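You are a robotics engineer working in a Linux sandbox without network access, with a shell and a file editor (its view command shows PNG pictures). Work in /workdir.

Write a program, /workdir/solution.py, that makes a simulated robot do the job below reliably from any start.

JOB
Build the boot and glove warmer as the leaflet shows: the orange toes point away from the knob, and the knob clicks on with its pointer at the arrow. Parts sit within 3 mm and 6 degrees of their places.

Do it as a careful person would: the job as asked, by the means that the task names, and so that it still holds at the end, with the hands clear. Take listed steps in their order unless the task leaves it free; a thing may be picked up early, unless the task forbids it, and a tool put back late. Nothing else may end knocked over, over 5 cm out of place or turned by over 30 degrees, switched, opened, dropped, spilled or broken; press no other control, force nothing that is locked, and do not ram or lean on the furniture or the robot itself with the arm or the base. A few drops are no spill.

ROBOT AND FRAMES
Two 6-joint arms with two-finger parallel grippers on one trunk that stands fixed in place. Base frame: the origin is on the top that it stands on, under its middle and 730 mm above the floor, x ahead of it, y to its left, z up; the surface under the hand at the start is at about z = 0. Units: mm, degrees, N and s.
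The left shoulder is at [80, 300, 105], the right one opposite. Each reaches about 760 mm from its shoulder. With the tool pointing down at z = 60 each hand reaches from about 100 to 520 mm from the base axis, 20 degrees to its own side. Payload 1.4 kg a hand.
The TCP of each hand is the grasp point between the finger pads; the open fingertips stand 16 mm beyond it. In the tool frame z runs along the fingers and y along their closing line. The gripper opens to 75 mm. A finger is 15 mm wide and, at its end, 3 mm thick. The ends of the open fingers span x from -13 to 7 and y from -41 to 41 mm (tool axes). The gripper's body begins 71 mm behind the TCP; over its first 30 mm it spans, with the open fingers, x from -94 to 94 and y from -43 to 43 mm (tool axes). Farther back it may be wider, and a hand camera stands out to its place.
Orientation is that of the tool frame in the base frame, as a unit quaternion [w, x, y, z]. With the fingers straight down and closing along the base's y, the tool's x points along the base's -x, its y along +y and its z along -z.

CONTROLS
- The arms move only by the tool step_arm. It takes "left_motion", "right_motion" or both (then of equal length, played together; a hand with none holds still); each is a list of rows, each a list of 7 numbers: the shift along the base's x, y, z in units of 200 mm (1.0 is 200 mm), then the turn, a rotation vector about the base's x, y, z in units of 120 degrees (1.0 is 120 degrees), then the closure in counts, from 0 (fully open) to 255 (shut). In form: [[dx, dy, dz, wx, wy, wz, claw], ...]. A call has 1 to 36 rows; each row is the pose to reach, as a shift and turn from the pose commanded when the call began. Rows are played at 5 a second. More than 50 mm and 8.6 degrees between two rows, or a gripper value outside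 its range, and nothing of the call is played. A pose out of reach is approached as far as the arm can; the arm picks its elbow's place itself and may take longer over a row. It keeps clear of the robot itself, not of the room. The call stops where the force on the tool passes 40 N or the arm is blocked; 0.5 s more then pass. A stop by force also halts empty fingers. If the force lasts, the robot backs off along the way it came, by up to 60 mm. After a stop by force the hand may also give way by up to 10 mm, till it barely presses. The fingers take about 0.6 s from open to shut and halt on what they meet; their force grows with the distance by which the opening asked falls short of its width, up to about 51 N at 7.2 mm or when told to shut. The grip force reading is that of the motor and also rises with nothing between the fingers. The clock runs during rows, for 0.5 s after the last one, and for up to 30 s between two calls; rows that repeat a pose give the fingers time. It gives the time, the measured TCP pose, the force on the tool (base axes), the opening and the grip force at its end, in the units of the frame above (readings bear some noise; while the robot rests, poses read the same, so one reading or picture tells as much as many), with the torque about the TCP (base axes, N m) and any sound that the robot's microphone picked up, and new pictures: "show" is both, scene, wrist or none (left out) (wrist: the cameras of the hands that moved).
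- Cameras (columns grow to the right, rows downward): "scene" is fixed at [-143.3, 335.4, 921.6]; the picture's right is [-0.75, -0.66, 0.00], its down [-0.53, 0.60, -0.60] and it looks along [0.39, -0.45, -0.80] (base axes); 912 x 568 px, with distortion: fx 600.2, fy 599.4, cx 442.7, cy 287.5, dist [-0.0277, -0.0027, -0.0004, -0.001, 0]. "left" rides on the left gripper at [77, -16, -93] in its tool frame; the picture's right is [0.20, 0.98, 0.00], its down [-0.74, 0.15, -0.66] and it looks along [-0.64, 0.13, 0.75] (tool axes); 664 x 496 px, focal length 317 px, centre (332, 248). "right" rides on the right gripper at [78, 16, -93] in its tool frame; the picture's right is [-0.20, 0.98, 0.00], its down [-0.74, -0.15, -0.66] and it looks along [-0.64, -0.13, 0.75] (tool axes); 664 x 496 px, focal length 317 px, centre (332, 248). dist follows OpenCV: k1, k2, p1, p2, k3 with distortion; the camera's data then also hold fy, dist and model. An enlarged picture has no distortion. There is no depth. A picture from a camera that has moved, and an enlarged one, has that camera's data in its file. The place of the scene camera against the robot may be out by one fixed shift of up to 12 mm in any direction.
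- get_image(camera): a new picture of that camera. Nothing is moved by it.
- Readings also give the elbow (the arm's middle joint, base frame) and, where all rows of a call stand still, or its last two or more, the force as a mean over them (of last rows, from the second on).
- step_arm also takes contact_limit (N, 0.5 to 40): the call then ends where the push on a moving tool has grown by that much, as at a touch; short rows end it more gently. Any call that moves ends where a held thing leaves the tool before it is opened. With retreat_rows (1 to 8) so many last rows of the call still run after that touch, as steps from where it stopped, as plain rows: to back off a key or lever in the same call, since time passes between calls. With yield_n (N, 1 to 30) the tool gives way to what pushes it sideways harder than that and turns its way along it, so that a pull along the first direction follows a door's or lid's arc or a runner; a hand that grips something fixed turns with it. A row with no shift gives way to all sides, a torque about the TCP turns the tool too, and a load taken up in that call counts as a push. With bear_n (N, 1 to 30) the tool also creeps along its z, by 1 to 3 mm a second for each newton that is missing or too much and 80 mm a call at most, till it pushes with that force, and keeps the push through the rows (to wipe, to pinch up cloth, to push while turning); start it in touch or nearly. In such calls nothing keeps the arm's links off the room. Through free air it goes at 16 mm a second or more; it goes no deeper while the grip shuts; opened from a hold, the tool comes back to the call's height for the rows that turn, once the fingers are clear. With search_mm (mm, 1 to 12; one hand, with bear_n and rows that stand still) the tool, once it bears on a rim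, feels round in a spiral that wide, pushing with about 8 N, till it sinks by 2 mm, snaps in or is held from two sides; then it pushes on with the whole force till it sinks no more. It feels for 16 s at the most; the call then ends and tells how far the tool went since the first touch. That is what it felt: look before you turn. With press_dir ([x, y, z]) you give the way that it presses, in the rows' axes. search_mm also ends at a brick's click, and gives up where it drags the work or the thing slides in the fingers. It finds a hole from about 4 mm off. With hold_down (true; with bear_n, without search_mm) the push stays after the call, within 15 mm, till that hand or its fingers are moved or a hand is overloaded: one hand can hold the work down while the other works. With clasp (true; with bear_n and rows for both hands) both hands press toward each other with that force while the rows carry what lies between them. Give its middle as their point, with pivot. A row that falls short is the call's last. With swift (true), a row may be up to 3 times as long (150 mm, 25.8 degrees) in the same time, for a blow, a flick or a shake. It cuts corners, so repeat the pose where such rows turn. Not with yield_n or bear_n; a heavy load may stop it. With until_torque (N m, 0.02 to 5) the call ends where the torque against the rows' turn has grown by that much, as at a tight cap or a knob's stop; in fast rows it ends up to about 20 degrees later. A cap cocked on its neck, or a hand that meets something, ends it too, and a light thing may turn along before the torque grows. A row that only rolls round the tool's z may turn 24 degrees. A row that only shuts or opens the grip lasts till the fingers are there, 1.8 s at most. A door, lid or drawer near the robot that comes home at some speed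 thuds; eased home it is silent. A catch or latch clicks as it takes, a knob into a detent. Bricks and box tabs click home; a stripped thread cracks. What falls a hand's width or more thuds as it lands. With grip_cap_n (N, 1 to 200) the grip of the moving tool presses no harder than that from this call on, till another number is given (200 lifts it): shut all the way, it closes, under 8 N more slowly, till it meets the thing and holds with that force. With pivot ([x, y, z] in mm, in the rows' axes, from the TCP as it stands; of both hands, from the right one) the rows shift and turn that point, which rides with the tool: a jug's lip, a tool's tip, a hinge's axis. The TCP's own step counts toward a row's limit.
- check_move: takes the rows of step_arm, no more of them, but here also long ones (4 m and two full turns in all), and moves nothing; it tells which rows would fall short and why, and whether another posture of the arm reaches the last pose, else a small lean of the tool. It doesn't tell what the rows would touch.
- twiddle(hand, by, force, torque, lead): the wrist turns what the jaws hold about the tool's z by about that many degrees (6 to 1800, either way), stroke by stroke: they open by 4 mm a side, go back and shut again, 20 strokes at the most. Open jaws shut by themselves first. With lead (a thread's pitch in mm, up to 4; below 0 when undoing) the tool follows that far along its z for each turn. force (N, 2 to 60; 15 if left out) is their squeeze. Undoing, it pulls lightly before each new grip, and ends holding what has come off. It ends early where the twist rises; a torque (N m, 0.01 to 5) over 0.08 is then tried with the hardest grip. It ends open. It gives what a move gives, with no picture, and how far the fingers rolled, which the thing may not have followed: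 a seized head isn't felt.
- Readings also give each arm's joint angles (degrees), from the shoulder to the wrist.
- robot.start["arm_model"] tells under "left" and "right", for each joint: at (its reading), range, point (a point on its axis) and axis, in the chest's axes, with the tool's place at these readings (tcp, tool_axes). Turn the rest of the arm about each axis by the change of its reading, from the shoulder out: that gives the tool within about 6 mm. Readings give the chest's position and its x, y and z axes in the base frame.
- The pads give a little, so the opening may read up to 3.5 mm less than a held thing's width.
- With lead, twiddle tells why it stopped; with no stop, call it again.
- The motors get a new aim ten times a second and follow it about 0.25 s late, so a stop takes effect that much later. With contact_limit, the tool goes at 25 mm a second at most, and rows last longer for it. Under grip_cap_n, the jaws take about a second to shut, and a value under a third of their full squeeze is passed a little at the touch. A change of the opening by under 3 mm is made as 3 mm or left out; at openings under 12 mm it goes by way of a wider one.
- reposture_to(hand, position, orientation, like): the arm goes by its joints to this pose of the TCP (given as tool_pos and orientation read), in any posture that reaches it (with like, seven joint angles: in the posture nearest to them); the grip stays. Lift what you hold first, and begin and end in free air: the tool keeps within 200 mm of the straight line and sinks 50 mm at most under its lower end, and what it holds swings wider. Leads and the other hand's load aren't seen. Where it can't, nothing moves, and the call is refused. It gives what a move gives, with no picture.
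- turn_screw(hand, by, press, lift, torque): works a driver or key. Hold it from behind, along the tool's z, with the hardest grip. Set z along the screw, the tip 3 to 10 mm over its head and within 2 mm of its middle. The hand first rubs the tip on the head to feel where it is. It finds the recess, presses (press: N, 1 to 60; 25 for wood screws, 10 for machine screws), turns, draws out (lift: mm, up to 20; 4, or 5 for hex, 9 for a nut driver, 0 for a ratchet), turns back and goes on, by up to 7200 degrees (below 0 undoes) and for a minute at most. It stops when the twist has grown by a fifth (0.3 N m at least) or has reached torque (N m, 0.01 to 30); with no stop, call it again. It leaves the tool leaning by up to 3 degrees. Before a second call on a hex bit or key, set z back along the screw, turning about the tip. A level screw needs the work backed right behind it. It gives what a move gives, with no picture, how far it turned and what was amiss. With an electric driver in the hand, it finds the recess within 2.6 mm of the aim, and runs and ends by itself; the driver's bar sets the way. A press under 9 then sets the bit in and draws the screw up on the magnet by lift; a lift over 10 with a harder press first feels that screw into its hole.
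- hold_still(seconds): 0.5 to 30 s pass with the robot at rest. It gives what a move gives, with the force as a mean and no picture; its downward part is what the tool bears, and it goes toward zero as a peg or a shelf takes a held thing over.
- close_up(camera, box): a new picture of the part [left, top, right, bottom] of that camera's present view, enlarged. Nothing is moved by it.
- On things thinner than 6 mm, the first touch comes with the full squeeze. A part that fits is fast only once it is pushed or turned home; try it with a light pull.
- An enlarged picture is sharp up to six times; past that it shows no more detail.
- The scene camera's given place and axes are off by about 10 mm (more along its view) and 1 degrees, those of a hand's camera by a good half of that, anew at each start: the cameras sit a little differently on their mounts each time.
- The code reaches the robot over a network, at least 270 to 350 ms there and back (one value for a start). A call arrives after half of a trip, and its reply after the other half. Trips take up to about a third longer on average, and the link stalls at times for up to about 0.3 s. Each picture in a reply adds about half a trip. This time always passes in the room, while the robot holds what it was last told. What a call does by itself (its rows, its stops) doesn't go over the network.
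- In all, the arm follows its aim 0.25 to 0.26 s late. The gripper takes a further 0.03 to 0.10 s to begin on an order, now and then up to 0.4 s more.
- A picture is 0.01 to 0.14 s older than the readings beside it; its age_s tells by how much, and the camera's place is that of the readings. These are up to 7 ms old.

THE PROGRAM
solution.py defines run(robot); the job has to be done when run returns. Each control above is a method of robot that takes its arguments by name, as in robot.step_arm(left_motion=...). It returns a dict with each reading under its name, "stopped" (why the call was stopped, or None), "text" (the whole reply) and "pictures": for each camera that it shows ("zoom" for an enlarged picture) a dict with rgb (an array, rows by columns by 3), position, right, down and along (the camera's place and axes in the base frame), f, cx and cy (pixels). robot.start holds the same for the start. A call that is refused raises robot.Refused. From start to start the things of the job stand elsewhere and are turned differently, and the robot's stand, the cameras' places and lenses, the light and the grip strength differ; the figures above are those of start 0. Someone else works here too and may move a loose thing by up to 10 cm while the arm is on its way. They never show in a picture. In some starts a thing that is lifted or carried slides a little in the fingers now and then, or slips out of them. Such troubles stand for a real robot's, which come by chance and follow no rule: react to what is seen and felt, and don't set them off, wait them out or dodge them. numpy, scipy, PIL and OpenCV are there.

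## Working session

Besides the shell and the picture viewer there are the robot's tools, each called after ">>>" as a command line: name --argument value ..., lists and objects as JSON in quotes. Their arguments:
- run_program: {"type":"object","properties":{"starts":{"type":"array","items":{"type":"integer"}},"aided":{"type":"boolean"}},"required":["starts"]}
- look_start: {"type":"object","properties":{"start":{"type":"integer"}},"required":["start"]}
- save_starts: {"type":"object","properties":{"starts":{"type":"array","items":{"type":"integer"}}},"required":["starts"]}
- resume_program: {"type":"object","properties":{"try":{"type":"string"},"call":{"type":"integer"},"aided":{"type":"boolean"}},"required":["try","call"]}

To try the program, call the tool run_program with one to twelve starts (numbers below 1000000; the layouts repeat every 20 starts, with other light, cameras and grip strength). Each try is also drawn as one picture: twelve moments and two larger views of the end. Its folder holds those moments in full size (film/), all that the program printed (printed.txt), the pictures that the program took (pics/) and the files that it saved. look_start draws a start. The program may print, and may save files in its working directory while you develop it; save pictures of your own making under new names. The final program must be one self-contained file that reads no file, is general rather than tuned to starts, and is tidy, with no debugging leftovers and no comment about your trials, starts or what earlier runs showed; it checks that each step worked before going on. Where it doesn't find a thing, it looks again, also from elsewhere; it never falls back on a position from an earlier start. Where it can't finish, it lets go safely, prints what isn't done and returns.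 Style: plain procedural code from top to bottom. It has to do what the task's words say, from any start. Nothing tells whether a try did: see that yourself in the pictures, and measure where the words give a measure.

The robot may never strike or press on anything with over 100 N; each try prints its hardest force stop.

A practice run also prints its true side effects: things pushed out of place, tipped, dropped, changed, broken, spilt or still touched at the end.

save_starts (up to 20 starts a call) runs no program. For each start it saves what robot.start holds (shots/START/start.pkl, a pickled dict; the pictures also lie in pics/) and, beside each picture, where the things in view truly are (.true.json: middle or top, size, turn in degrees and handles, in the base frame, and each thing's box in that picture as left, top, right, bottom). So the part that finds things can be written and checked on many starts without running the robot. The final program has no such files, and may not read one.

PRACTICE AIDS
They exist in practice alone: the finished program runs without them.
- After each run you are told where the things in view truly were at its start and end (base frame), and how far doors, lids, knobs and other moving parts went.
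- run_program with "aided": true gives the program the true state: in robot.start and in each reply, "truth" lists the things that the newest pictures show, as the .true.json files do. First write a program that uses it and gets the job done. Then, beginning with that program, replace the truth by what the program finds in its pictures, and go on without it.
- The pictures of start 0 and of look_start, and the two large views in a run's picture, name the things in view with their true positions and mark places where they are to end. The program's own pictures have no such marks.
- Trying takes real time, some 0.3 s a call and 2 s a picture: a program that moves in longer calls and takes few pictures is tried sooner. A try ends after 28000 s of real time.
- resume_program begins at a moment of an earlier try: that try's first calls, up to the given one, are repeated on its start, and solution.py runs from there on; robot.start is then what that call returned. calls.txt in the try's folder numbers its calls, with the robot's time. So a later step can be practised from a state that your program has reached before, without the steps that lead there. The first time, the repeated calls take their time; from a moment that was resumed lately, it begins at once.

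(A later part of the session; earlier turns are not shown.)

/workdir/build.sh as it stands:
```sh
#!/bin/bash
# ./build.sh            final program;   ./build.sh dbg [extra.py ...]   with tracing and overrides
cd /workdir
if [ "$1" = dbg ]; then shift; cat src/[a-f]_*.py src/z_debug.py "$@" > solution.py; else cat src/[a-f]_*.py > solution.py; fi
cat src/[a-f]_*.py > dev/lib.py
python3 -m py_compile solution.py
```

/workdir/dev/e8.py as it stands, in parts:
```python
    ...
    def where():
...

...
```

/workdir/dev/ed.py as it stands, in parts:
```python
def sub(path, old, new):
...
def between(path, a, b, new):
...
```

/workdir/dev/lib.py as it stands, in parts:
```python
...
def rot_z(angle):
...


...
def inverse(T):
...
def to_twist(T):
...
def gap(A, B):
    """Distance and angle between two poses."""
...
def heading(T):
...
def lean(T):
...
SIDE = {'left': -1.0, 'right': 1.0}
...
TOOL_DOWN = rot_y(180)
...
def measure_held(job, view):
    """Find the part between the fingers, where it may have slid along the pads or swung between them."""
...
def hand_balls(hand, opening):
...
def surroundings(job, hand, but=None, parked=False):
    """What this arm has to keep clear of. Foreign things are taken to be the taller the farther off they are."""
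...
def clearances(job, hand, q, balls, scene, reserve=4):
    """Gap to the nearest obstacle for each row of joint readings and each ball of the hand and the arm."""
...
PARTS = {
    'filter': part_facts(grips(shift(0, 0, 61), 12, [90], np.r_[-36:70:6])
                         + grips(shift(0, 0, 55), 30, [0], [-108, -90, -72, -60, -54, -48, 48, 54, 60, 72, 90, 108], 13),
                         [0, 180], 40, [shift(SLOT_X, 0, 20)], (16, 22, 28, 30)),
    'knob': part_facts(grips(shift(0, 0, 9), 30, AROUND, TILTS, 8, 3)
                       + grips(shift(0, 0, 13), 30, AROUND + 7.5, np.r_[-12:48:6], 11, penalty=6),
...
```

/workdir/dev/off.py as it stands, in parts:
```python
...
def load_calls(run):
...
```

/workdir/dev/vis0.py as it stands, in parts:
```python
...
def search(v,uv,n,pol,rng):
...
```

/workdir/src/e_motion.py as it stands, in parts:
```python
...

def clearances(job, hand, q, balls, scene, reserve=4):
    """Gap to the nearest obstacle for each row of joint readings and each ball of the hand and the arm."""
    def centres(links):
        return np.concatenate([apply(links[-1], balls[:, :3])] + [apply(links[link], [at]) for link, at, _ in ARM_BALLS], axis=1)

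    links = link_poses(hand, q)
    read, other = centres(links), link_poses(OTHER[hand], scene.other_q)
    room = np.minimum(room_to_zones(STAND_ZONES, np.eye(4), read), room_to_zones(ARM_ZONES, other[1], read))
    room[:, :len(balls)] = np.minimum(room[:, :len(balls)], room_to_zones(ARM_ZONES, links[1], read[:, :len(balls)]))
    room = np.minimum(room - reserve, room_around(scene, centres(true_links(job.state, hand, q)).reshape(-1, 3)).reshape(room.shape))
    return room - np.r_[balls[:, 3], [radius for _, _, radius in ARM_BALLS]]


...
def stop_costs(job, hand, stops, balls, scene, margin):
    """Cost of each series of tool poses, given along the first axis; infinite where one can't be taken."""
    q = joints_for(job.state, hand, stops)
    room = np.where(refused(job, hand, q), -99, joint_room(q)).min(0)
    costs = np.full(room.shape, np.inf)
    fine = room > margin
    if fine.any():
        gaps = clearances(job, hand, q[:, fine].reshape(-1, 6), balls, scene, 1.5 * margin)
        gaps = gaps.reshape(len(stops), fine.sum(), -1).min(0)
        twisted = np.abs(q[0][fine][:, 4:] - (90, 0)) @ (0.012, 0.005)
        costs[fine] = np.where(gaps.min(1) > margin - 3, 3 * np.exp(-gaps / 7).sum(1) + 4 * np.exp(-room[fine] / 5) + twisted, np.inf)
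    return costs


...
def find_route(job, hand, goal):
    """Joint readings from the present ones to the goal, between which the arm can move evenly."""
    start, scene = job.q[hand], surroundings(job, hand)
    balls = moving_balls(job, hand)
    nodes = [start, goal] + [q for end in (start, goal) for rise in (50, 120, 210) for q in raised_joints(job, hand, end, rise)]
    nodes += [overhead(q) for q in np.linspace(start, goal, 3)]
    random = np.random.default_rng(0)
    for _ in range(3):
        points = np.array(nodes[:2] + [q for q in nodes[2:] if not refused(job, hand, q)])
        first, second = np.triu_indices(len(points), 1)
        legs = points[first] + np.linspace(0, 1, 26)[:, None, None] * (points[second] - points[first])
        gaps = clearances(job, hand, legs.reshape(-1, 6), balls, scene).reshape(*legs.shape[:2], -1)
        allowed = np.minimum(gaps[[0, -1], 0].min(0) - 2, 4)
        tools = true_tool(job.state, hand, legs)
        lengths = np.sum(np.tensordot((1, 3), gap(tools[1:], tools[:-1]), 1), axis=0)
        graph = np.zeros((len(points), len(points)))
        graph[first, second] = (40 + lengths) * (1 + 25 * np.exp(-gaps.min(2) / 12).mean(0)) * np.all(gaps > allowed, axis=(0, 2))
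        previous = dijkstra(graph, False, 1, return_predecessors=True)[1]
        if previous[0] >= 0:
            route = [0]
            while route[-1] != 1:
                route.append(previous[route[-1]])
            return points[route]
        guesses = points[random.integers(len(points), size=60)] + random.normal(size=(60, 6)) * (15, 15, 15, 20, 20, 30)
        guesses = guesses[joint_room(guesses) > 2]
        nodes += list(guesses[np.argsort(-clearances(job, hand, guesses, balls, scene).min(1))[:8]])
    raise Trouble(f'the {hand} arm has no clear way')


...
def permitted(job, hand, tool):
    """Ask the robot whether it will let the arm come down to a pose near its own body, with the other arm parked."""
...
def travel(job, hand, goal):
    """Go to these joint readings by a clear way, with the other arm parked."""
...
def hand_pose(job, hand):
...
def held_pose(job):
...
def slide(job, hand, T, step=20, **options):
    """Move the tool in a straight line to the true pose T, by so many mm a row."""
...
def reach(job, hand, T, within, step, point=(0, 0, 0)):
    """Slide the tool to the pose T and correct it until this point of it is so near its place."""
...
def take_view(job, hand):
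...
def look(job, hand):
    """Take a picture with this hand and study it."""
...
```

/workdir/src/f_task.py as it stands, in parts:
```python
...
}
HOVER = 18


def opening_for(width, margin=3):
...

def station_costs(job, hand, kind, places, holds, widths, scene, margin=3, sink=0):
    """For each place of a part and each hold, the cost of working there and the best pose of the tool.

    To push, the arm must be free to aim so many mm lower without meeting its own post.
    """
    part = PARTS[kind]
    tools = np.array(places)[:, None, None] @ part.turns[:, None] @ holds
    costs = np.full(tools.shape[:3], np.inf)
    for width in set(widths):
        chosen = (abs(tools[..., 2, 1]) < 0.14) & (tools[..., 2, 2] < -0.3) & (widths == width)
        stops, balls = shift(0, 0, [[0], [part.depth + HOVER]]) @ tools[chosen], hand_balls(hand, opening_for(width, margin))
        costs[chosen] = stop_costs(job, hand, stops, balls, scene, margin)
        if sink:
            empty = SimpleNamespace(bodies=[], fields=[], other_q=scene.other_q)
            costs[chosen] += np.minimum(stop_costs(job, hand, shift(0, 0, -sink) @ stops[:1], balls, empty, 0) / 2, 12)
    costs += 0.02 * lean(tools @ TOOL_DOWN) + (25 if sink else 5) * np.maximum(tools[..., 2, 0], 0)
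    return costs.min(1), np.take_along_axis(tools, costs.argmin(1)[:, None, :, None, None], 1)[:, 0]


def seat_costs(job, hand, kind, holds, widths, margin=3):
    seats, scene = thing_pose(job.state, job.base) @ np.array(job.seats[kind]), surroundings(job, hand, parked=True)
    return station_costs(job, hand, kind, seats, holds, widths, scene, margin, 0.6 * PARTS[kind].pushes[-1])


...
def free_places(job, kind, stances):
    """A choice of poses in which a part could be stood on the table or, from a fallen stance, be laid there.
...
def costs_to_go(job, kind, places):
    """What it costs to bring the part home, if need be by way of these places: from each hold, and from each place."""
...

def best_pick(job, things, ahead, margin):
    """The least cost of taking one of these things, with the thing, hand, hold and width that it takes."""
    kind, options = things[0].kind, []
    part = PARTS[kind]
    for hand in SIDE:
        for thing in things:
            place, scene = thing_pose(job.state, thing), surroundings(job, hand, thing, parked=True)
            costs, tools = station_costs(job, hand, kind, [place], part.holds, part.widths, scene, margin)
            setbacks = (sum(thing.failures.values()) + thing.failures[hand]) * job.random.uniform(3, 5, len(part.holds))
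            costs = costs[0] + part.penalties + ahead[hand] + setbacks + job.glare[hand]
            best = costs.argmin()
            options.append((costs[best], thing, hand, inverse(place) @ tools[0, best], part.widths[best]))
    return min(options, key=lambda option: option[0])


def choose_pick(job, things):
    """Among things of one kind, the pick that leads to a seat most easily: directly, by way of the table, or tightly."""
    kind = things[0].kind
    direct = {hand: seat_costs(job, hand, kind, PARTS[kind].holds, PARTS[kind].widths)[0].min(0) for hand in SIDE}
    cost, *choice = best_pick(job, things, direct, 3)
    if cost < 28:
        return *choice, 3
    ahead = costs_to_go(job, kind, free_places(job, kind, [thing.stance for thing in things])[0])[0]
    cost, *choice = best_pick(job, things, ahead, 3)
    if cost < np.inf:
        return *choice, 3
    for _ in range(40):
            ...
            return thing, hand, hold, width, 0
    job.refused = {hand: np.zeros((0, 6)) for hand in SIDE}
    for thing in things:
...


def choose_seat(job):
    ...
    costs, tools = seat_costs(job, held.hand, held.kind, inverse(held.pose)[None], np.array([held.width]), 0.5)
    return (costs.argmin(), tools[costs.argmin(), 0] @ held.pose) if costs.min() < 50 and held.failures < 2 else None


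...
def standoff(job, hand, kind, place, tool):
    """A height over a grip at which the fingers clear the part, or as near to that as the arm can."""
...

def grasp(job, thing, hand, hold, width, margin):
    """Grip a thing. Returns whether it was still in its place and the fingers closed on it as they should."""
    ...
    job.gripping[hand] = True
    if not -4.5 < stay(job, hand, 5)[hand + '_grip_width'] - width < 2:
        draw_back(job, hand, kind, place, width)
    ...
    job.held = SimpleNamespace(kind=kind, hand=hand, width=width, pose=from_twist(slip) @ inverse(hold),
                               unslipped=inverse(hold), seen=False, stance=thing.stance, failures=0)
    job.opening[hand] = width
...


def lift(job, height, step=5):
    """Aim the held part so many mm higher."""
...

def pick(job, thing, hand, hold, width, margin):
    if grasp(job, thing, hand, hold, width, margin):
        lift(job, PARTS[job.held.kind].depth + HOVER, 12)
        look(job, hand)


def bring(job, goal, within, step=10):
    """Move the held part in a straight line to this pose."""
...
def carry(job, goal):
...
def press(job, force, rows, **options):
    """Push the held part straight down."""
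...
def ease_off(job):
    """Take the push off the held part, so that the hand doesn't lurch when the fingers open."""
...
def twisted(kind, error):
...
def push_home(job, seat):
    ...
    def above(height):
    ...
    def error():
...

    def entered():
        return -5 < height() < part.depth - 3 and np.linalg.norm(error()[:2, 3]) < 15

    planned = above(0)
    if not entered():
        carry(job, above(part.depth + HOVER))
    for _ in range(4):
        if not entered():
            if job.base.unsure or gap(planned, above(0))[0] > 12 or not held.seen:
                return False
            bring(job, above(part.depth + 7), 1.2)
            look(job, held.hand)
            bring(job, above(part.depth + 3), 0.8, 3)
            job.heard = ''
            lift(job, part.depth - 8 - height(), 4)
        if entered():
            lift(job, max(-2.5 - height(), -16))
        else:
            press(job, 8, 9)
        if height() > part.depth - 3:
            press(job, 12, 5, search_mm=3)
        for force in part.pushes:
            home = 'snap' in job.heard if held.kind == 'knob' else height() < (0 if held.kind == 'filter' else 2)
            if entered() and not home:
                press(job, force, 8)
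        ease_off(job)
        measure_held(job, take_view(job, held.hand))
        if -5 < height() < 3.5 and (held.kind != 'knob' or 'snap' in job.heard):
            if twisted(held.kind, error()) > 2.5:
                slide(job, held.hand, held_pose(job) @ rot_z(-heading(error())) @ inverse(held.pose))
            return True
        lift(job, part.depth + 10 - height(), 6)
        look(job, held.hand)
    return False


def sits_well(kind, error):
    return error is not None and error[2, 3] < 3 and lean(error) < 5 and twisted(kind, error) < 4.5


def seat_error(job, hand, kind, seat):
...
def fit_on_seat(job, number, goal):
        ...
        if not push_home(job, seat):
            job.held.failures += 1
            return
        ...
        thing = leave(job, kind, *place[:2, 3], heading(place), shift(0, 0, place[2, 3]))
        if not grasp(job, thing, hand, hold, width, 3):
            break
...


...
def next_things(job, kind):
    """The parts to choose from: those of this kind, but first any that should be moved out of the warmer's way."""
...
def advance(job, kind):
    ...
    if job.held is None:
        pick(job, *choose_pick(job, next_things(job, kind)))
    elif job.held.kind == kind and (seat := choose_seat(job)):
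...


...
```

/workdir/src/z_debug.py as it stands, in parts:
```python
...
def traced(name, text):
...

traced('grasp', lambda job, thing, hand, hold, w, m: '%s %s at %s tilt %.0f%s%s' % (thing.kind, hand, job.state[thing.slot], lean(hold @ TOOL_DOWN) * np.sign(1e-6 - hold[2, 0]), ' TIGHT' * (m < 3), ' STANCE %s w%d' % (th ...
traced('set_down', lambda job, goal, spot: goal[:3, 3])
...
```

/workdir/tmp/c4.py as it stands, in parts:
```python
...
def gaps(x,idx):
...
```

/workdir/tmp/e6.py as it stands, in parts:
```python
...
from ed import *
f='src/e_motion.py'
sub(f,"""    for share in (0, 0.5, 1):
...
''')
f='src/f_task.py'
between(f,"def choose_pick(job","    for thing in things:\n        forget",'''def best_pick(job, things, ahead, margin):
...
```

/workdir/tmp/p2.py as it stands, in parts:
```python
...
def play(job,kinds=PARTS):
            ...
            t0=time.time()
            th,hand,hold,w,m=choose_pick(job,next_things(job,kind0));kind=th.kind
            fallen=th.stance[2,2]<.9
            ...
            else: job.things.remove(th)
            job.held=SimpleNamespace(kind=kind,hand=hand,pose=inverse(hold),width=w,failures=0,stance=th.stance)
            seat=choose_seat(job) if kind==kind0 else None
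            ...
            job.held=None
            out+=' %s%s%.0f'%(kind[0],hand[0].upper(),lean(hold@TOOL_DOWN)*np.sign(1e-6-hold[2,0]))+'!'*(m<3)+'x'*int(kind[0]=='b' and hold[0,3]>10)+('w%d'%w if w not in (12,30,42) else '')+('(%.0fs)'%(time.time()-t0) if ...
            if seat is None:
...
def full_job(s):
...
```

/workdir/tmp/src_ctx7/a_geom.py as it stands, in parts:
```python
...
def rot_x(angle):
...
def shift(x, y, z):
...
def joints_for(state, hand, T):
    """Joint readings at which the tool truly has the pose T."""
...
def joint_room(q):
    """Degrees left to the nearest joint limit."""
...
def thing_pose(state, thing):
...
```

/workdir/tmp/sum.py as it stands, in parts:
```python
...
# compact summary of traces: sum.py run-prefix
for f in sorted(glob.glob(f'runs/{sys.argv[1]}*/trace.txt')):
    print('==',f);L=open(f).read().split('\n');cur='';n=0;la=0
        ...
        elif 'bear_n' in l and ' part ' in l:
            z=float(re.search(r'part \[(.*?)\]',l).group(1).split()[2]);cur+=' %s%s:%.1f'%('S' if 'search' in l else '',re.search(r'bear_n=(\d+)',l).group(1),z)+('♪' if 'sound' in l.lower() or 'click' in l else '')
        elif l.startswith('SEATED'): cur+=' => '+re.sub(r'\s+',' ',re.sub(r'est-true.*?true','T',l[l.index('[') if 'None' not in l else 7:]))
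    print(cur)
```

```bash
cd /workdir && cat > tmp/m4.py <<'EOF'
import re,glob,collections,sys
D=dict(filter=40,knob=11.5);O=collections.defaultdict(list)
for f in sorted(sum([glob.glob('runs/%s*/trace.txt'%a) for a in sys.argv[1:]],[])):
    for l in open(f):
        if l.startswith('PUSH_HOME'): kind=l.split()[2];z0=float(re.search(r'\[(.*?)\]',l).group(1).split()[2])
        if 'bear_n=8' in l and ' part ' in l:
            z=float(re.search(r'part \[(.*?)\]',l).group(1).split()[2]);O[kind].append(round(D.get(kind,18)-(z-z0),1))
for k,v in O.items(): print(k,len(v),[x for x in sorted(v) if x<15.5])
EOF
python3 tmp/m4.py 011 013 014; python3 tmp/m4.py 019;  awk '/PICK c394/{c=1} c==1' runs/019_start69/trace.txt | head -48 | grep -v "^   base" | cut -c1-215 | tail -22;  awk '/PICK c442/{c=1} c==1' runs/019_start69/trace.txt | head -14 | grep -v "^   base" | cut -c1-215
```

```text
filter 23 [2.2, 2.3, 2.5, 2.5, 7.2, 7.3, 7.4, 7.7, 7.9, 7.9, 8.6, 8.7, 8.8, 9.0, 9.4, 9.8, 9.9, 10.3, 10.4, 10.4, 10.9, 11.8, 13.9]
knob 20 [2.6, 3.5, 9.8, 9.9, 10.0, 10.0, 10.2, 10.3, 10.3, 10.4, 10.4, 10.4, 10.5, 10.5, 10.5, 11.0, 11.3, 11.7]
short 73 [2.7, 3.2, 3.3, 15.3]
glove 36 []
long 36 [2.5]
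boot 36 [8.1, 14.8, 15.2, 15.2, 15.4]
knob 1 [1.8]
short 1 [3.5]
long 1 []
  c410 t782.9 r n1 [ 285.1 -478.5   68.6] part [  48.8 -379.8   35.1] F [-0.1  0.6 -1.3] w 41.0   
 LOOK 104 0.2s seen [] shares 0.99/184 play [0. 0. 0. 0. 0. 0.] unsure []
   held slip [ 0.1  0.1  2.6  0.5 -9.7  0.2] in base [  53.4 -380.4   30.9] axis [-9.   1.1] head 174.7 est-true [10.9 -1.3  0.1] true [260.0, -475.0, 56.0] yaw 82.0 tilt 9
CHOOSE_SEAT c410 
  (0.0s)
CHOOSE_PLACE c410 
  (1.8s)
SET_DOWN c410 [ 374.6 -452.4    0. ]
  c411 t786.4 r n2 [ 286.3 -479.1  119.3] part [  54.9 -380.9   81.2] F [-1.9  1.5 -2.4] w 41.0   
  c412 t789.5 r n18 [ 339.2 -438.9  121.9] part [ 102.2 -340.1   83.6] F [-1.8  0.9 -1.6] w 0.0  stopped in row 13 (right hand): the held thing left the tool; the commanded pose is now the measured one 
TROUBLE c412 the boot nozzle slipped out of the fingers
LOOK_AT c412 [ 339. -444.   25.] missing {'boot nozzle': 1}
  c413 t793.3 r n14 [ 308.2 -425.8  149.5]  F [ 2.3 -1.2  0.4] w 74.5   
  c414 t796.8 r n13 [ 354.9 -406.2  208.4]  F [ 1.9 -0.8  1.1] w 74.5   
  c415 t797.8 r n1 [ 354.8 -406.3  208.3]  F [ 0.7 -0.7  1.1] w 74.5   
 LOOK 105 1.1s seen [] shares 0.66/47 0.58/39 0.66/47 0.58/39 0.99/85 0.45/74 0.99/85 play [ 0.   -0.03 -0.03 -0.02  0.04 -0.01] unsure []
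CHOOSE_PICK c415 boot nozzle
  (0.1s)
PICK c415 boot nozzle right at [ 320.9 -399.6  104.9] tilt 42 STANCE [-0.8  0.   0.6 17.8] w42
  c416 t800.7 r n3 [ 324.1 -399.5  106.6]  F [2.  0.2 1.5] w 64.4   
  c417 t801.9 r n1 [ 323.1 -400.1  104.8]  F [0.8 0.8 1.6] w 64.4   
 LOOK 106 0.1s seen ['bo'] shares 0.96/80 play [ 0.03 -0.02 -0.03 -0.02 -0.03 -0.02] unsure []
CHOOSE_PICK c442 boot nozzle
  (1.7s)
PICK c442 boot nozzle left at [ 34.4 174.2 158.5] tilt -18
  c443 t844.0 r n2 [ 299.2 -152.5  349.9]  F [-0.3 -1.7 -2.7] w 64.1   
  c444 t849.1 r n21 [  20.1 -673.2  259.3]  F [ 0.1 -1.   2.7] w 64.1   
  c445 t854.1 l n20 [270.9 217.3 258.4]  F [1.2 0.2 1.3] w 64.1   
  c446 t858.7 l n19 [ -5.2 190.8 210.1]  F [0.4 0.1 1.4] w 64.1   
  c447 t860.9 l n6 [ -5.6 186.4  93. ]  F [-0.3  0.3  0.9] w 64.1   
  c448 t862.0 l n1 [ -5.5 186.4  93. ]  F [0.1 0.2 1.1] w 64.1   
 LOOK 114 1.5s seen [] shares 0.09/19 0.16/32 1.00/174 0.33/29 1.00/174 0.33/29 1.00/174 play [ 0.    0.    0.   -0.02  0.01  0.01] unsure []
CHOOSE_PICK c448 boot nozzle
  (0.0s)
PICK c448 boot nozzle right at [ 36.5 140.9 165.2] tilt 72 STANCE [-0.8  0.   0.6 17.8] w42
```

```bash
cd /workdir && cat tmp/mv.py; cat > tmp/mv2.py <<'EOF'
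# every change of a loose thing's true pose that is not by a pick:  mv2.py run-prefix
import sys;sys.path.insert(0,'dev')
from off import *
import glob,os,re
for r in sorted(glob.glob('runs/%s*'%sys.argv[1])):
    L=load_calls(os.path.basename(r));known=[];out=[]
    for n,name,kw,rep in L:
        if 'show' not in kw: continue
        for t in rep.get('truth',[]):
            c=np.array(t['centre'])
            k=[o for o in known if o['name']==t['name'] and np.linalg.norm(o['centre']-c)<3]
            if k: k[0]['last']=n;continue
            near=min(np.linalg.norm(c-rep[h+'_tool_pos']) for h in SIDE)
            prev=[o for o in known if o['name']==t['name'] and np.linalg.norm(o['centre']-c)<110 and o['centre'][2]<62]
            if c[2]<62 and prev and (near>45 or t['name'] not in ('timer knob','air filter','boot nozzle','glove nozzle','short tube','long tube')) and not (t['name']=='air filter' and c[2]>48):
                o=prev[-1];out.append('%s c%d-%d %s->%s t%s'%(t['name'],o['last'],n,o['centre'].astype(int),c.astype(int),t['tilt']))
            known.append(dict(t,centre=c,last=n))
    print(os.path.basename(r),'; '.join(out))
EOF
python3 tmp/mv2.py 019
```

```text
import sys;sys.path.insert(0,'dev')
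from off import *
import glob
for d in sorted(glob.glob(f'runs/{sys.argv[1]}*')):
    L=load_calls(d[5:]);first={};done=set()
    for n,name,kw,r in L:
        for t in r.get('truth',[]) if kw.get('show') else []:
            c=np.array(t['centre'])
            if t.get('tilt',0)>5 or c[2]>60 or t['name'] not in('boot nozzle','glove nozzle','short tube','long tube','timer knob','warmer base','filter rest','air filter'): continue
            ks=[k for k in first if k[0]==t['name'] and np.linalg.norm(c-first[k][0])<6]
            if ks: first[ks[0]][2]=n
            else: first[(t['name'],len(first))]=[c,n,n,t['yaw']]
    for k,(c,n0,n1,yaw) in first.items():
        prev=[(np.linalg.norm(c-v[0]),v) for j,v in first.items() if j[0]==k[0] and v[2]<n0 and abs(v[0][2]-c[2])<1.5]
        if prev and n0>14 and min(p[0] for p in prev)<105:
            dd,v=min(prev,key=lambda p:p[0]);print(d[5:],k[0],v[0][:2],v[3],'->',c[:2],yaw,'%.0f mm'%dd,'calls',v[2],n0)
019_start62 boot nozzle c341-348 [166 -50  37]->[166 -49  28] t0; boot nozzle c419-425 [ 129 -113   34]->[ 130 -111   28] t0
019_start63 short tube c3-3 [ 350 -448   44]->[ 340 -535   44] t0; boot nozzle c337-343 [137 -26  37]->[136 -25  28] t0; boot nozzle c386-391 [286 -46  37]->[287 -45  28] t0
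019_start69 warmer base c205-207 [ 255 -100   39]->[252 -98  39] t0; warmer base c226-228 [252 -98  39]->[248 -96  39] t0; boot nozzle c410-415 [ 260 -475   56]->[ 308 -397   21] t53; boot nozzle c442-448 [ 10 180  28]->[ 24 142  21] t53
019_start74 short tube c3-3 [412 118  44]->[450 204  44] t0; boot nozzle c383-388 [ 365 -239   37]->[ 364 -239   28] t0
019_start77 boot nozzle c336-342 [429 386  36]->[429 387  28] t0; boot nozzle c428-434 [452 352  37]->[452 352  28] t0
019_start92 boot nozzle c54-60 [429 114  33]->[428 115  28] t0
```

```bash
cd /workdir && python3 tmp/mv.py 014_start69 2>&1 | tail -5; grep "^PICK.*boot" runs/014_start69/trace.txt | cut -c1-100; python3 tmp/v.py 019_start69 1 113 114 raw
```

```text
    L=load_calls(d[5:]);first={};done=set()
  File "/workdir/dev/off.py", line 93, in load_calls
    f=open(glob.glob(f'/workdir/runs/{run}*/calls.pkl')[0],'rb');L=[]
           ~~~~~~~~~~~~~~~~~~~~~~~~~~~~~~~~~~~~~~~~~~~~^^^
IndexError: list index out of range
PICK c40 boot nozzle right at [ 35.1 174.7 158.4] tilt 0 TIGHT
PICK c352 boot nozzle right at [ 284.8 -478.2  171.1] tilt 0
PICK c382 boot nozzle right at [ 327.5 -446.    40.1] tilt 48
PICK c409 boot nozzle right at [ 35.3 173.6 158.4] tilt -6 TIGHT
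PICK c422 boot nozzle left at [ 35.4 173.9 158.4] tilt 30 TIGHT
PICK c451 boot nozzle left at [ 34.3 174.5 518.6] tilt 24 TIGHT
PICK c469 boot nozzle right at [ 35.3 173.4 518.2] tilt -18 TIGHT
```

View /workdir/tmp/b.png

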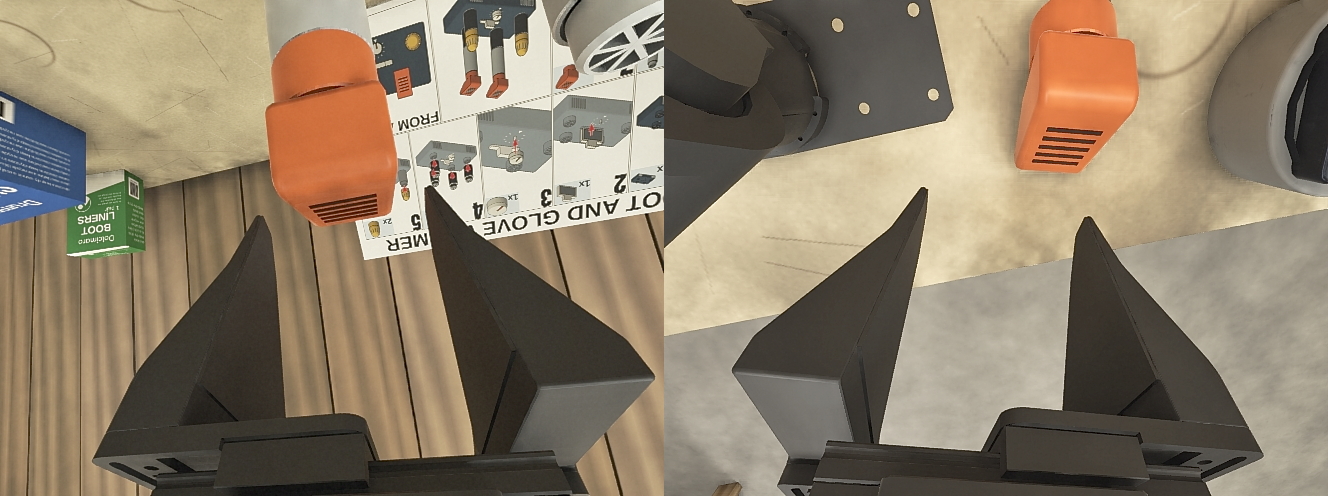

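```bash
cd /workdir && sed -n 96,146p src/a_geom.py; sed -n 224,228p src/a_geom.py; cat > tmp/p10.py <<'EOF'
import sys;sys.path.insert(0,'tmp')
from p2 import *
job=full_job(12);x0=job.state.copy();th=[t for t in job.things if t.kind=='knob'][0];part=PARTS['knob'];hand='right'
for dx in (-14,-7,0):
  job.state=x0.copy()
  for t in job.things: job.state[t.slot][0]+=dx
  scene=surroundings(job,hand,th,parked=True);place=thing_pose(job.state,th)
  for sk in (0,-8,8,-16,16,-24,24):
    t=place@part.holds@shift(0,0,10)@rot_x(sk)@shift(0,0,-10);t=t[t[:,2,2]<-.3]
    stops=shift(0,0,[[0],[30]])@t;q=joints_for(job.state,hand,stops);room=joint_room(q).min(0);f=room>0
    balls=hand_balls(hand,40);qq=q[:,f].reshape(-1,6)
    g=clearances(job,hand,qq,balls,scene,-50).reshape(2,f.sum(),-1).min((0,2))
    empty=SimpleNamespace(bodies=[],fields=[],other_q=scene.other_q);ra=lib.room_around;lib.room_around=lambda s,p:np.full(len(p),999.)
    g2=clearances(job,hand,qq,balls,empty,0).reshape(2,f.sum(),-1).min((0,2));lib.room_around=ra
    g2[g<-3]=-99;o=np.argsort(-g2)[:2];print(dx,sk,*['gap %.1f scene %.1f %s'%(g2[i],g[i],q[0][f][i].round()) for i in o])
EOF
export OMP_NUM_THREADS=1; python3 tmp/p10.py
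```

```text
# ---------------------------------------------------------------- the arms

SIDE = {'left': -1.0, 'right': 1.0}
OTHER = {'left': 'right', 'right': 'left'}
JOINT_LOW = np.array([-148.0, -88, 2, -88, 2, -118])
JOINT_HIGH = np.array([173.0, 118, 158, 88, 178, 118])
TOOL_DOWN = rot_y(180)
UPPER_ARM, FOREARM, WRIST = 264.0, (245.0, 60.0), 74.0
TOOL_OFFSET = np.array([44.0, 0, 166.3])


def arm_origin(hand):
    return np.array([60.0, -300 * SIDE[hand], 104.9])


def link_poses(hand, q):
    """Frames of the six links and of the tool."""
    s, q = SIDE[hand], np.moveaxis(q, -1, 0)
    frames = [shift(*arm_origin(hand)) @ rot_z(s * q[0])]
    for step in (shift(20, 0, 0) @ rot_y(q[1]),
                 shift(0, 0, UPPER_ARM) @ rot_y(q[2] - 90),
                 shift(FOREARM[0], 0, FOREARM[1]) @ rot_y(q[3] - 90),
                 shift(0, 0, -WRIST) @ rot_x(s * (90 - q[4])),
                 rot_z(-s * q[5]),
                 TOOL_DOWN @ shift(*TOOL_OFFSET)):
        frames.append(frames[-1] @ step)
    return frames


def tool_pose(hand, q):
    return link_poses(hand, q)[-1]


def solve_joints(hand, T):
    """Elbow-up joint angles for a tool pose, with NaN among them if it is too far away."""
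    s = SIDE[hand]
    wrist = apply(T, -TOOL_OFFSET) - arm_origin(hand)
    yaw = np.arctan2(wrist[..., 1], wrist[..., 0])
    M = rot_z(-np.degrees(yaw)) @ T @ TOOL_DOWN
    pitch = np.arctan2(M[..., 0, 2], M[..., 2, 2])
    side = np.arcsin(-np.clip(M[..., 1, 2], -1, 1))
    roll = np.arctan2(M[..., 1, 0], M[..., 1, 1])
    x = np.hypot(wrist[..., 0], wrist[..., 1]) - 20 + WRIST * np.sin(pitch)
    z = wrist[..., 2] + WRIST * np.cos(pitch)
    a, b, d = UPPER_ARM, np.hypot(*FOREARM), np.hypot(x, z)
    d = np.where((d > 20) & (d < a + b - 3), d, np.nan)
    shoulder = np.arctan2(x, z) - np.arccos((a * a + d * d - b * b) / (2 * a * d))
    elbow = np.arccos((d * d - a * a - b * b) / (2 * a * b)) + np.arctan2(FOREARM[1], FOREARM[0])
    return np.degrees(np.stack([s * yaw, shoulder, elbow, pitch - shoulder - elbow + np.pi,
                                np.pi / 2 - s * side, -s * roll], axis=-1))

def joint_room(q):
    """Degrees left to the nearest joint limit."""
    return np.nan_to_num(np.minimum(q - JOINT_LOW, JOINT_HIGH - q).min(-1), nan=-99)


-14 0 gap -3.8 scene -0.1 [-26.  13. 134.  68. 100. -14.] gap -6.4 scene -2.9 [-60.  -5. 140.  62.  87.   9.]
-14 -8 gap 8.1 scene -2.2 [-32. -12. 144.  62.  91. -37.] gap 5.3 scene -2.6 [-32.  15. 132.  69.  96. -18.]
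-14 8 gap -0.2 scene 0.6 [-51. -10. 142.  61.  94.  18.] gap -0.3 scene -0.2 [-54. -10. 141.  63.  93.  22.]
-14 -16 gap 18.5 scene -2.7 [-35.  -1. 139.  66.  90. -39.] gap 15.2 scene -2.3 [-38.  -6. 141.  65.  87. -43.]
-14 16 gap 3.1 scene -2.7 [-42. -12. 143.  61. 102.  28.] gap 2.7 scene 1.7 [-48.  -6. 139.  64.  99.  29.]
-14 -24 gap 18.0 scene -1.0 [-40.  -0. 137.  69.  85. -52.] gap 15.1 scene -1.5 [-43.  -4. 138.  69.  82. -57.]
-14 24 gap 5.0 scene -1.5 [-31.  -8. 141.  64. 108.  32.] gap 4.8 scene -2.3 [-47.  -7. 140.  77. 105. 114.]
-7 0 gap 0.4 scene -0.1 [-25.  14. 133.  68. 100. -13.] gap 0.4 scene -0.8 [-58. -19. 145.  60.  88.  18.]
-7 -8 gap 8.9 scene -2.6 [-31.  16. 131.  70.  95. -18.] gap 8.5 scene 0.3 [-35. -16. 145.  61.  88. -41.]
-7 8 gap 6.7 scene -0.2 [-53.  -9. 140.  63.  93.  23.] gap 6.2 scene 0.6 [-49.  -9. 141.  61.  94.  19.]
-7 -16 gap 20.5 scene -2.3 [-37.  -5. 140.  65.  86. -42.] gap 18.9 scene -2.7 [-34.   1. 137.  66.  89. -38.]
-7 16 gap 10.2 scene -2.7 [-40. -11. 142.  61. 101.  29.] gap 9.8 scene 1.7 [-46.  -5. 138.  64.  98.  30.]
-7 -24 gap 23.4 scene -1.0 [-38.   1. 136.  69.  84. -51.] gap 20.3 scene -1.5 [-42.  -3. 137.  68.  81. -56.]
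-7 24 gap 12.0 scene -1.5 [-30.  -7. 140.  64. 107.  33.] gap 11.6 scene -1.9 [-27. -12. 143.  63. 110.  37.]
0 0 gap 7.4 scene -0.8 [-56. -18. 145.  59.  88.  20.] gap 6.6 scene 7.0 [-54. -26. 147.  58.  90.  23.]
0 -8 gap 12.9 scene -2.6 [-30.  17. 129.  70.  95. -17.] gap 12.1 scene 0.8 [-31. -16. 144.  62.  89. -44.]
0 8 gap 13.7 scene -0.2 [-51.  -8. 140.  62.  92.  25.] gap 12.8 scene 3.8 [-48. -14. 142.  61.  94.  28.]
0 -16 gap 23.7 scene 1.2 [-32.  -4. 138.  66.  87. -45.] gap 21.7 scene -2.7 [-39.  -8. 140.  63.  83. -45.]
0 16 gap 17.2 scene -2.7 [-39.  -9. 141.  61. 101.  31.] gap 16.8 scene 1.7 [-45.  -4. 137.  65.  98.  31.]
0 -24 gap 29.0 scene -1.0 [-37.   2. 135.  69.  84. -49.] gap 25.7 scene -1.5 [-41.  -2. 136.  68.  81. -55.]
0 24 gap 19.1 scene -1.5 [-29.  -5. 139.  64. 107.  34.] gap 18.1 scene -1.9 [-26. -10. 142.  63. 110.  38.]
```

```bash
cd /workdir && cat > tmp/e7.py <<'EOF'
import sys;sys.path.insert(0,'dev')
from ed import *
f='src/e_motion.py'
sub(f,"def clearances(job, hand, q, balls, scene, reserve=4):","def clearances(job, hand, q, balls, scene):")
sub(f,"np.minimum(room - reserve, room_around","np.minimum(room - 5, room_around")
sub(f,"balls, scene, 1.5 * margin)","balls, scene)")
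sub(f,"""        costs[fine] = np.where(gaps.min(1) > margin - 3, 3 * np.exp(-gaps / 7).sum(1) + 4 * np.exp(-room[fine] / 5) + twisted, np.inf)
""","""        cramped = 3 * np.exp(-gaps / 7).sum(1) + 2 * np.maximum(-gaps.min(1), 0) + 4 * np.exp(-room[fine] / 5)
        costs[fine] = np.where(gaps.min(1) > margin - 3, cramped + twisted, np.inf)
""")
f='src/f_task.py'
sub(f,"scene, margin=3, sink=0):","scene, margin=3, skew=0, sink=0):")
sub(f,"""    To push, the arm must be free to aim so many mm lower without meeting its own post.
""","""    With a skew the hand leans sideways by so many degrees. To push, the arm must be free to sink by so many mm.
""")
sub(f,"""        stops, balls = shift(0, 0, [[0], [part.depth + HOVER]]) @ tools[chosen], hand_balls(hand, opening_for(width, margin))
""","""        stops = shift(0, 0, [[0], [part.depth + HOVER]]) @ tools[chosen] @ rot_x(skew)
        balls = hand_balls(hand, opening_for(width, margin))
""")
sub(f,"scene, margin, 0.6 * PARTS[kind].pushes[-1])","scene, margin, sink=0.5 * PARTS[kind].pushes[-1])")
between(f,"def best_pick(job","    job.refused = {hand",'''def best_pick(job, things, ahead, margin=3, skew=0):
    """The cheapest way to take one of these things, given the costs that lie ahead of each hold."""
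    kind, options = things[0].kind, []
    part = PARTS[kind]
    for hand in SIDE:
        for thing in things:
            place, scene = thing_pose(job.state, thing), surroundings(job, hand, thing, parked=True)
            costs, tools = station_costs(job, hand, kind, [place], part.holds, part.widths, scene, margin, skew)
            setbacks = (sum(thing.failures.values()) + thing.failures[hand]) * job.random.uniform(3, 5, len(part.holds))
            costs = costs[0] + part.penalties + ahead[hand] + setbacks + job.glare[hand] + 0.4 * abs(skew) + 3 - margin
            best = costs.argmin()
            options.append(SimpleNamespace(cost=costs[best], thing=thing, hand=hand, hold=inverse(place) @ tools[0, best],
                                           width=part.widths[best], margin=margin, skew=skew))
    return min(options, key=lambda option: option.cost)


def choose_pick(job, things):
    """Among things of one kind, the pick that leads to a seat most easily: directly, by way of the table, or cramped."""
    kind = things[0].kind
    direct = {hand: seat_costs(job, hand, kind, PARTS[kind].holds, PARTS[kind].widths)[0].min(0) for hand in SIDE}
    plan = best_pick(job, things, direct)
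    if plan.cost < 28:
        return plan
    ahead = costs_to_go(job, kind, free_places(job, kind, [thing.stance for thing in things])[0])[0]
    plan = best_pick(job, things, ahead)
    if plan.cost < 45:
        return plan
    for _ in range(12):
        plan = min((best_pick(job, things, ahead, margin, skew) for margin, skew in CRAMPED), key=lambda option: option.cost)
        if plan.cost == np.inf:
            break
        if permitted(job, plan.hand, thing_pose(job.state, plan.thing) @ plan.hold @ rot_x(plan.skew)):
            return plan
''')
sub(f,"HOVER = 18\n","HOVER = 18\nCRAMPED = [(3, 0), (0, 0), (0.5, 8), (0.5, -8), (1.5, 16), (1.5, -16)]\n")
between(f,"def grasp(job","    if not -4.5 <",'''def grasp(job, plan):
    """Grip a thing. Returns whether it was still in its place and the fingers closed on it as they should."""
    thing, kind, hand, hold, width = plan.thing, plan.thing.kind, plan.hand, plan.hold, plan.width
    planned, aim = thing_pose(job.state, thing), hold @ rot_x(plan.skew)
    height = standoff(job, hand, kind, planned, planned @ aim)
    thing.failures[hand] += 1
    job.opening[hand], job.gripping[hand] = opening_for(width, plan.margin), False
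    travel(job, hand, joints_for(job.state, hand, shift(0, 0, height) @ planned @ aim))
    for height in (height - 18, 0):
        seen = look(job, hand).seen
        if thing not in seen or max(gap(planned, thing_pose(job.state, thing))) > 12:
            thing.unsure |= thing not in seen
            return False
        reach(job, hand, shift(0, 0, height) @ thing_pose(job.state, thing) @ aim, 1.5, 15)
    look(job, hand)
    place = thing_pose(job.state, thing)
    slip = to_twist(inverse(hand_pose(job, hand)) @ place @ aim) * (1, 0, 1, 0, 1, 0)
    job.gripping[hand] = True
''')
sub(f,"seen=False, stance=thing.stance, failures=0)","seen=False, stance=thing.stance, tries=0 if plan.skew else 2)")
sub(f,"held.failures < 2 else","held.tries > 0 else")
sub(f,"job.held.failures += 1","job.held.tries -= 1")
sub(f,"""def pick(job, thing, hand, hold, width, margin):
    if grasp(job, thing, hand, hold, width, margin):
        lift(job, PARTS[job.held.kind].depth + HOVER, 12)
        look(job, hand)
""","""def pick(job, plan):
    if grasp(job, plan):
        lift(job, PARTS[job.held.kind].depth + HOVER, 12)
        look(job, plan.hand)
""")
sub(f,"if not grasp(job, thing, hand, hold, width, 3):","if not grasp(job, SimpleNamespace(thing=thing, hand=hand, hold=hold, width=width, margin=3, skew=0)):")
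sub(f,"pick(job, *choose_pick(","pick(job, choose_pick(")
between(f,"    def entered():","def sits_well",'''    def entered():
        return -5 < height() < part.depth - 5.5 and np.linalg.norm(error()[:2, 3]) < 15

    def home():
        return 'snap' in job.heard if held.kind == 'knob' else height() < (0 if held.kind == 'filter' else 2)

    planned = above(0)
    if not entered():
        carry(job, above(part.depth + HOVER))
    for _ in range(4):
        if not entered():
            if job.base.unsure or gap(planned, above(0))[0] > 12 or not held.seen:
                return False
            bring(job, above(part.depth + 7), 1.2)
            look(job, held.hand)
            bring(job, above(part.depth + 3), 0.8, 3)
            job.heard = ''
            lift(job, part.depth - 9.5 - height(), 4)
        if entered():
            lift(job, max(-2.5 - height(), -16))
        else:
            press(job, 8, 6)
        if not entered():
            press(job, 12, 5, search_mm=3)
        for force in part.pushes:
            if entered() and not home():
                press(job, force, 8)
        ease_off(job)
        measure_held(job, take_view(job, held.hand))
        if lean(error()) > 3.5 and entered():
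            slide(job, held.hand, above(height()) @ inverse(held.pose))
            lift(job, -2 - height())
        if entered() and height() < 3.5 and (held.kind != 'knob' or home()):
            if twisted(held.kind, error()) > 2:
                slide(job, held.hand, held_pose(job) @ rot_z(-heading(error())) @ inverse(held.pose))
            return True
        lift(job, part.depth + 10 - height(), 6)
        look(job, held.hand)
    return False


''')
sub('src/z_debug.py',"""traced('grasp', lambda job, thing, hand, hold, w, m: '%s %s at %s tilt %.0f%s%s' % (thing.kind, hand, job.state[thing.slot], lean(hold @ TOOL_DOWN) * np.sign(1e-6 - hold[2, 0]), ' TIGHT' * (m < 3), ' STANCE %s w%d' % (thing.stance[2], w) if thing.stance[2, 2] < .9 else ''))""",
"""traced('grasp', lambda job, p: '%s %s at %s tilt %.0f $%.0f%s%s' % (p.thing.kind, p.hand, job.state[p.thing.slot].astype(int), lean(p.hold @ TOOL_DOWN) * np.sign(1e-6 - p.hold[2, 0]), getattr(p, 'cost', 0), ' TIGHT%d' % p.skew * (p.margin < 3), ' STANCE %.1f w%d' % (p.thing.stance[2, 2], p.width) if p.thing.stance[2, 2] < .9 else ''))""")
sub('tmp/p2.py',"th,hand,hold,w,m=choose_pick(job,next_things(job,kind0));kind=th.kind","p=choose_pick(job,next_things(job,kind0));th,hand,hold,w,m=p.thing,p.hand,p.hold,p.width,p.margin;kind=th.kind")
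sub('tmp/p2.py',"failures=0,stance","tries=0 if p.skew else 2,stance")
sub('tmp/p2.py',"+'!'*(m<3)+","+'!%d'%p.skew*(m<3)+'$%.0f'%p.cost*int(p.cost>22)+")
EOF
python3 tmp/e7.py; ./build.sh dbg; export OMP_NUM_THREADS=1; python3 tmp/p2.py 0 1 2 3 4 5 6 7 8 9 & python3 tmp/p2.py 10 11 12 13 14 15 16 17 18 19; wait
```

```text
10 [255. 200.   0.]  fL6 kL12 sL12 sL6 sL18 sL6 gR42 gL30 lL30 lL30 bL42 bL42 2s
0 [ 255. -200.    0.]  fR18 kR0 sR12 sR6 sL24 sL54 gR36 gR30 lR30 lR36 bR36 bL18$25> bR48 6s
1 [ 255. -100.    0.]  fL24 kR0 sR6 sR12 sR12 sR12 gL36 gR24 lR30 lR24 bR42x bL60x 2s
11 [ 205. -350.    0.]  fR6 kR0 sR12 sR18 sR0 sL36 gL42 gR18 lR30 lR36 bR0(4s)> bR48 bL0(4s)> bR48 11s
2 [255. 300.   0.]  fL6 kL18 sL6 sL12 sR30 sL0 gL24 gL30 lL30 lL42 bL0> bL42 bR0(4s)> bL42 10s
12 [ 255. -200.    0.]  bL30> kR0!8$28(8s)> fR6 kR0 sR12 sR12 sL18 sR18 gR30 gR36 lR42 bR42 bR0(5s)> bR48 16s
3 [ 205. -350.    0.]  fR18 kR-12$41 sR6 sR6 sR6 sR18 gL42 gR18 lR30 lR36 bR12> bR48 bR24$25> bR48 11s
13 [ 255. -100.    0.]  fL48 kR0 sR6 sR12 sL42 sR54 gR42 gR24 lL42 bR0> bR48 bL30$23(4s)> bR48 11s
4 [255.  50.   0.]  fL12 kL0 sL6 sR12 sL12 sR18 gL42 gR30 lL30 lL66 bL0(4s)> bL48 bR0(5s)> bL54 12s
14 [255. 100.   0.]  fL12 sL12 sR12 sL6 sR18 gL36 gL18 lR30 bL48 bR0(5s)> bL48 6s
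15 [255. 200.   0.]  fL12 kL0 sL12 sL42 sL48 sR54 gL24 gL30 lR42 lL30 bL42 bL42 2s
5 [255.   0.   0.]  fL12 kR6 sL12 sR6 sL18 sR18 gR24 gR30 lR30 lL30 bL48 bR0(6s)> bR48 8s
16 no base
17 [255. 100.   0.]  fL0 kL6 sL6 sL12 sL24 sR18 gL18 gR36 lL30 lL30 bL0(4s)> bL48 bR0(4s)> bL48 11s
6 [ 255. -200.    0.]  fR6 kR12 sR12 sR12 sL24 sR6 gL36 gR18 lR30 lR30 bL0> bR42 bR6(5s)> bR48 11s
18 [ 205. -250.    0.]  bR42> fR6 kR-6$31(5s) sR12 sR18 sR6 sR18 gL42 gR18 lR30 lR24 bR48 bR6(5s)> bR48 12s
7 [205. 200.   0.]  kL0!-16$30(9s)> fL12 kL6 sL12 sL6 sR24 sL24 gR36 gL24 lL30 lL30 bL0> bL48 bR-12$24> bL48 16s
19 [255.   0.   0.]  fL18 kR6 sL12 sR6 sL24 sR12 gL36 gR42 lL30 lL42 bL48x bR0(4s)> bR48 7s
8 no base
9 [ 255. -100.    0.]  fL24 kR6 sL12 sL18 sL48 sR-18 gL42 gR24 lR24 lR42 bR42x bR0> bR48 6s
```

```bash
cd /workdir && sed -i "s/re.sub(r'est-true.\*?true','T',l\[l.index('\[') if 'None' not in l else 7:\]))/re.sub(r'est-true.*','',l[l.index('[') if 'None' not in l else 7:]))/" tmp/sum.py && cat > tmp/odd.py <<'EOF'
import sys,re,glob
# only the unusual events of each trace: odd.py run-prefix
for f in sorted(glob.glob(f'runs/{sys.argv[1]}*/trace.txt')):
    L=open(f).read().split('\n');out=[];kind='';last='';bases=[];la=0
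    for l in L:
        w=l.split()
        if l.startswith('LOOK_AT'): la+=1
        elif l.startswith(('PICK','TROUBLE','done')) and la: out.append('look*%d'%la);la=0
        if l.startswith('PICK'):
            if last=='PICK' or 'TIGHT' in l or 'STANCE' in l: out.append(('re' if last=='PICK' else '')+re.sub(r'\s+',' ',l).replace(' nozzle','').replace(' tube',''))
            last='PICK'
        elif l.startswith('SET_DOWN'):
            if last=='PUSH': out.append('SET_DOWN after push '+w[1])
            last='SET'
        elif l.startswith('PUSH_HOME'):
            if last=='PUSH': out.append('rePUSH '+w[1])
            last='PUSH';kind=w[2];z0=float(re.search(r'\[(.*?)\]',l).group(1).split()[2])
        elif l.startswith('TROUBLE'): out.append(l[:70]);last=''
        elif 'bear_n' in l and ' part ' in l and last=='PUSH':
            n=int(re.search(r'bear_n=(\d+)',l).group(1));z=float(re.search(r'part \[(.*?)\]',l).group(1).split()[2])-z0
            if n in (8,12,30) or n>1 and kind not in ('filter','knob'): out.append('%s:%s %d→%.1f'%(w[0],kind,n,z))
        elif l.startswith('SEATED'):
            last=''
            if 'None' in l: out.append('SEATED None '+w[1]);continue
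            e=[float(x) for x in re.search(r'\[(.*?)\]',l).group(1).split()]
            if abs(e[2])>2 or max(abs(e[3]),abs(e[4]))>2.5 or abs(e[5])>2.5 and w[1] in('knob','boot','filter'): out.append('SEATED %s %s'%(w[1],e))
        elif l.startswith('   base') and 'yaw' in l:
            b=re.search(r' true (.*) tilt',l).group(1)
            if b not in bases:
                bases.append(b)
                if len(bases)>1: out.append('BASE '+b)
        elif 'stopped' in l and 'left the tool' not in l and 'search' not in l: out.append(w[0]+' '+l[l.index('stopped'):][:80])
    print(f.split('/')[1][4:],'|',' ; '.join(out[:30]),'|',L[-2][:40])
EOF
python3 tmp/odd.py 019_start7; ./build.sh dbg
```

```text
start74 | look*1 | done 12 calls 424 looks 116 real 975 s c
start77 | look*1 ; look*1 ; rePICK c318 boot left at [305.4 309.3 47.2] tilt 0 ; look*1 ; rePICK c380 boot right at [ 60.4 106.5 15.1] tilt 18 ; look*1 ; rePICK c390 boot left at [ 60.4 106.5 15.3] tilt 6 ; look*2 ; rePICK c404 boot left at [ 94.4 116.7 194.8] tilt 0 | done 12 calls 464 looks 132 real 1072 s 
```

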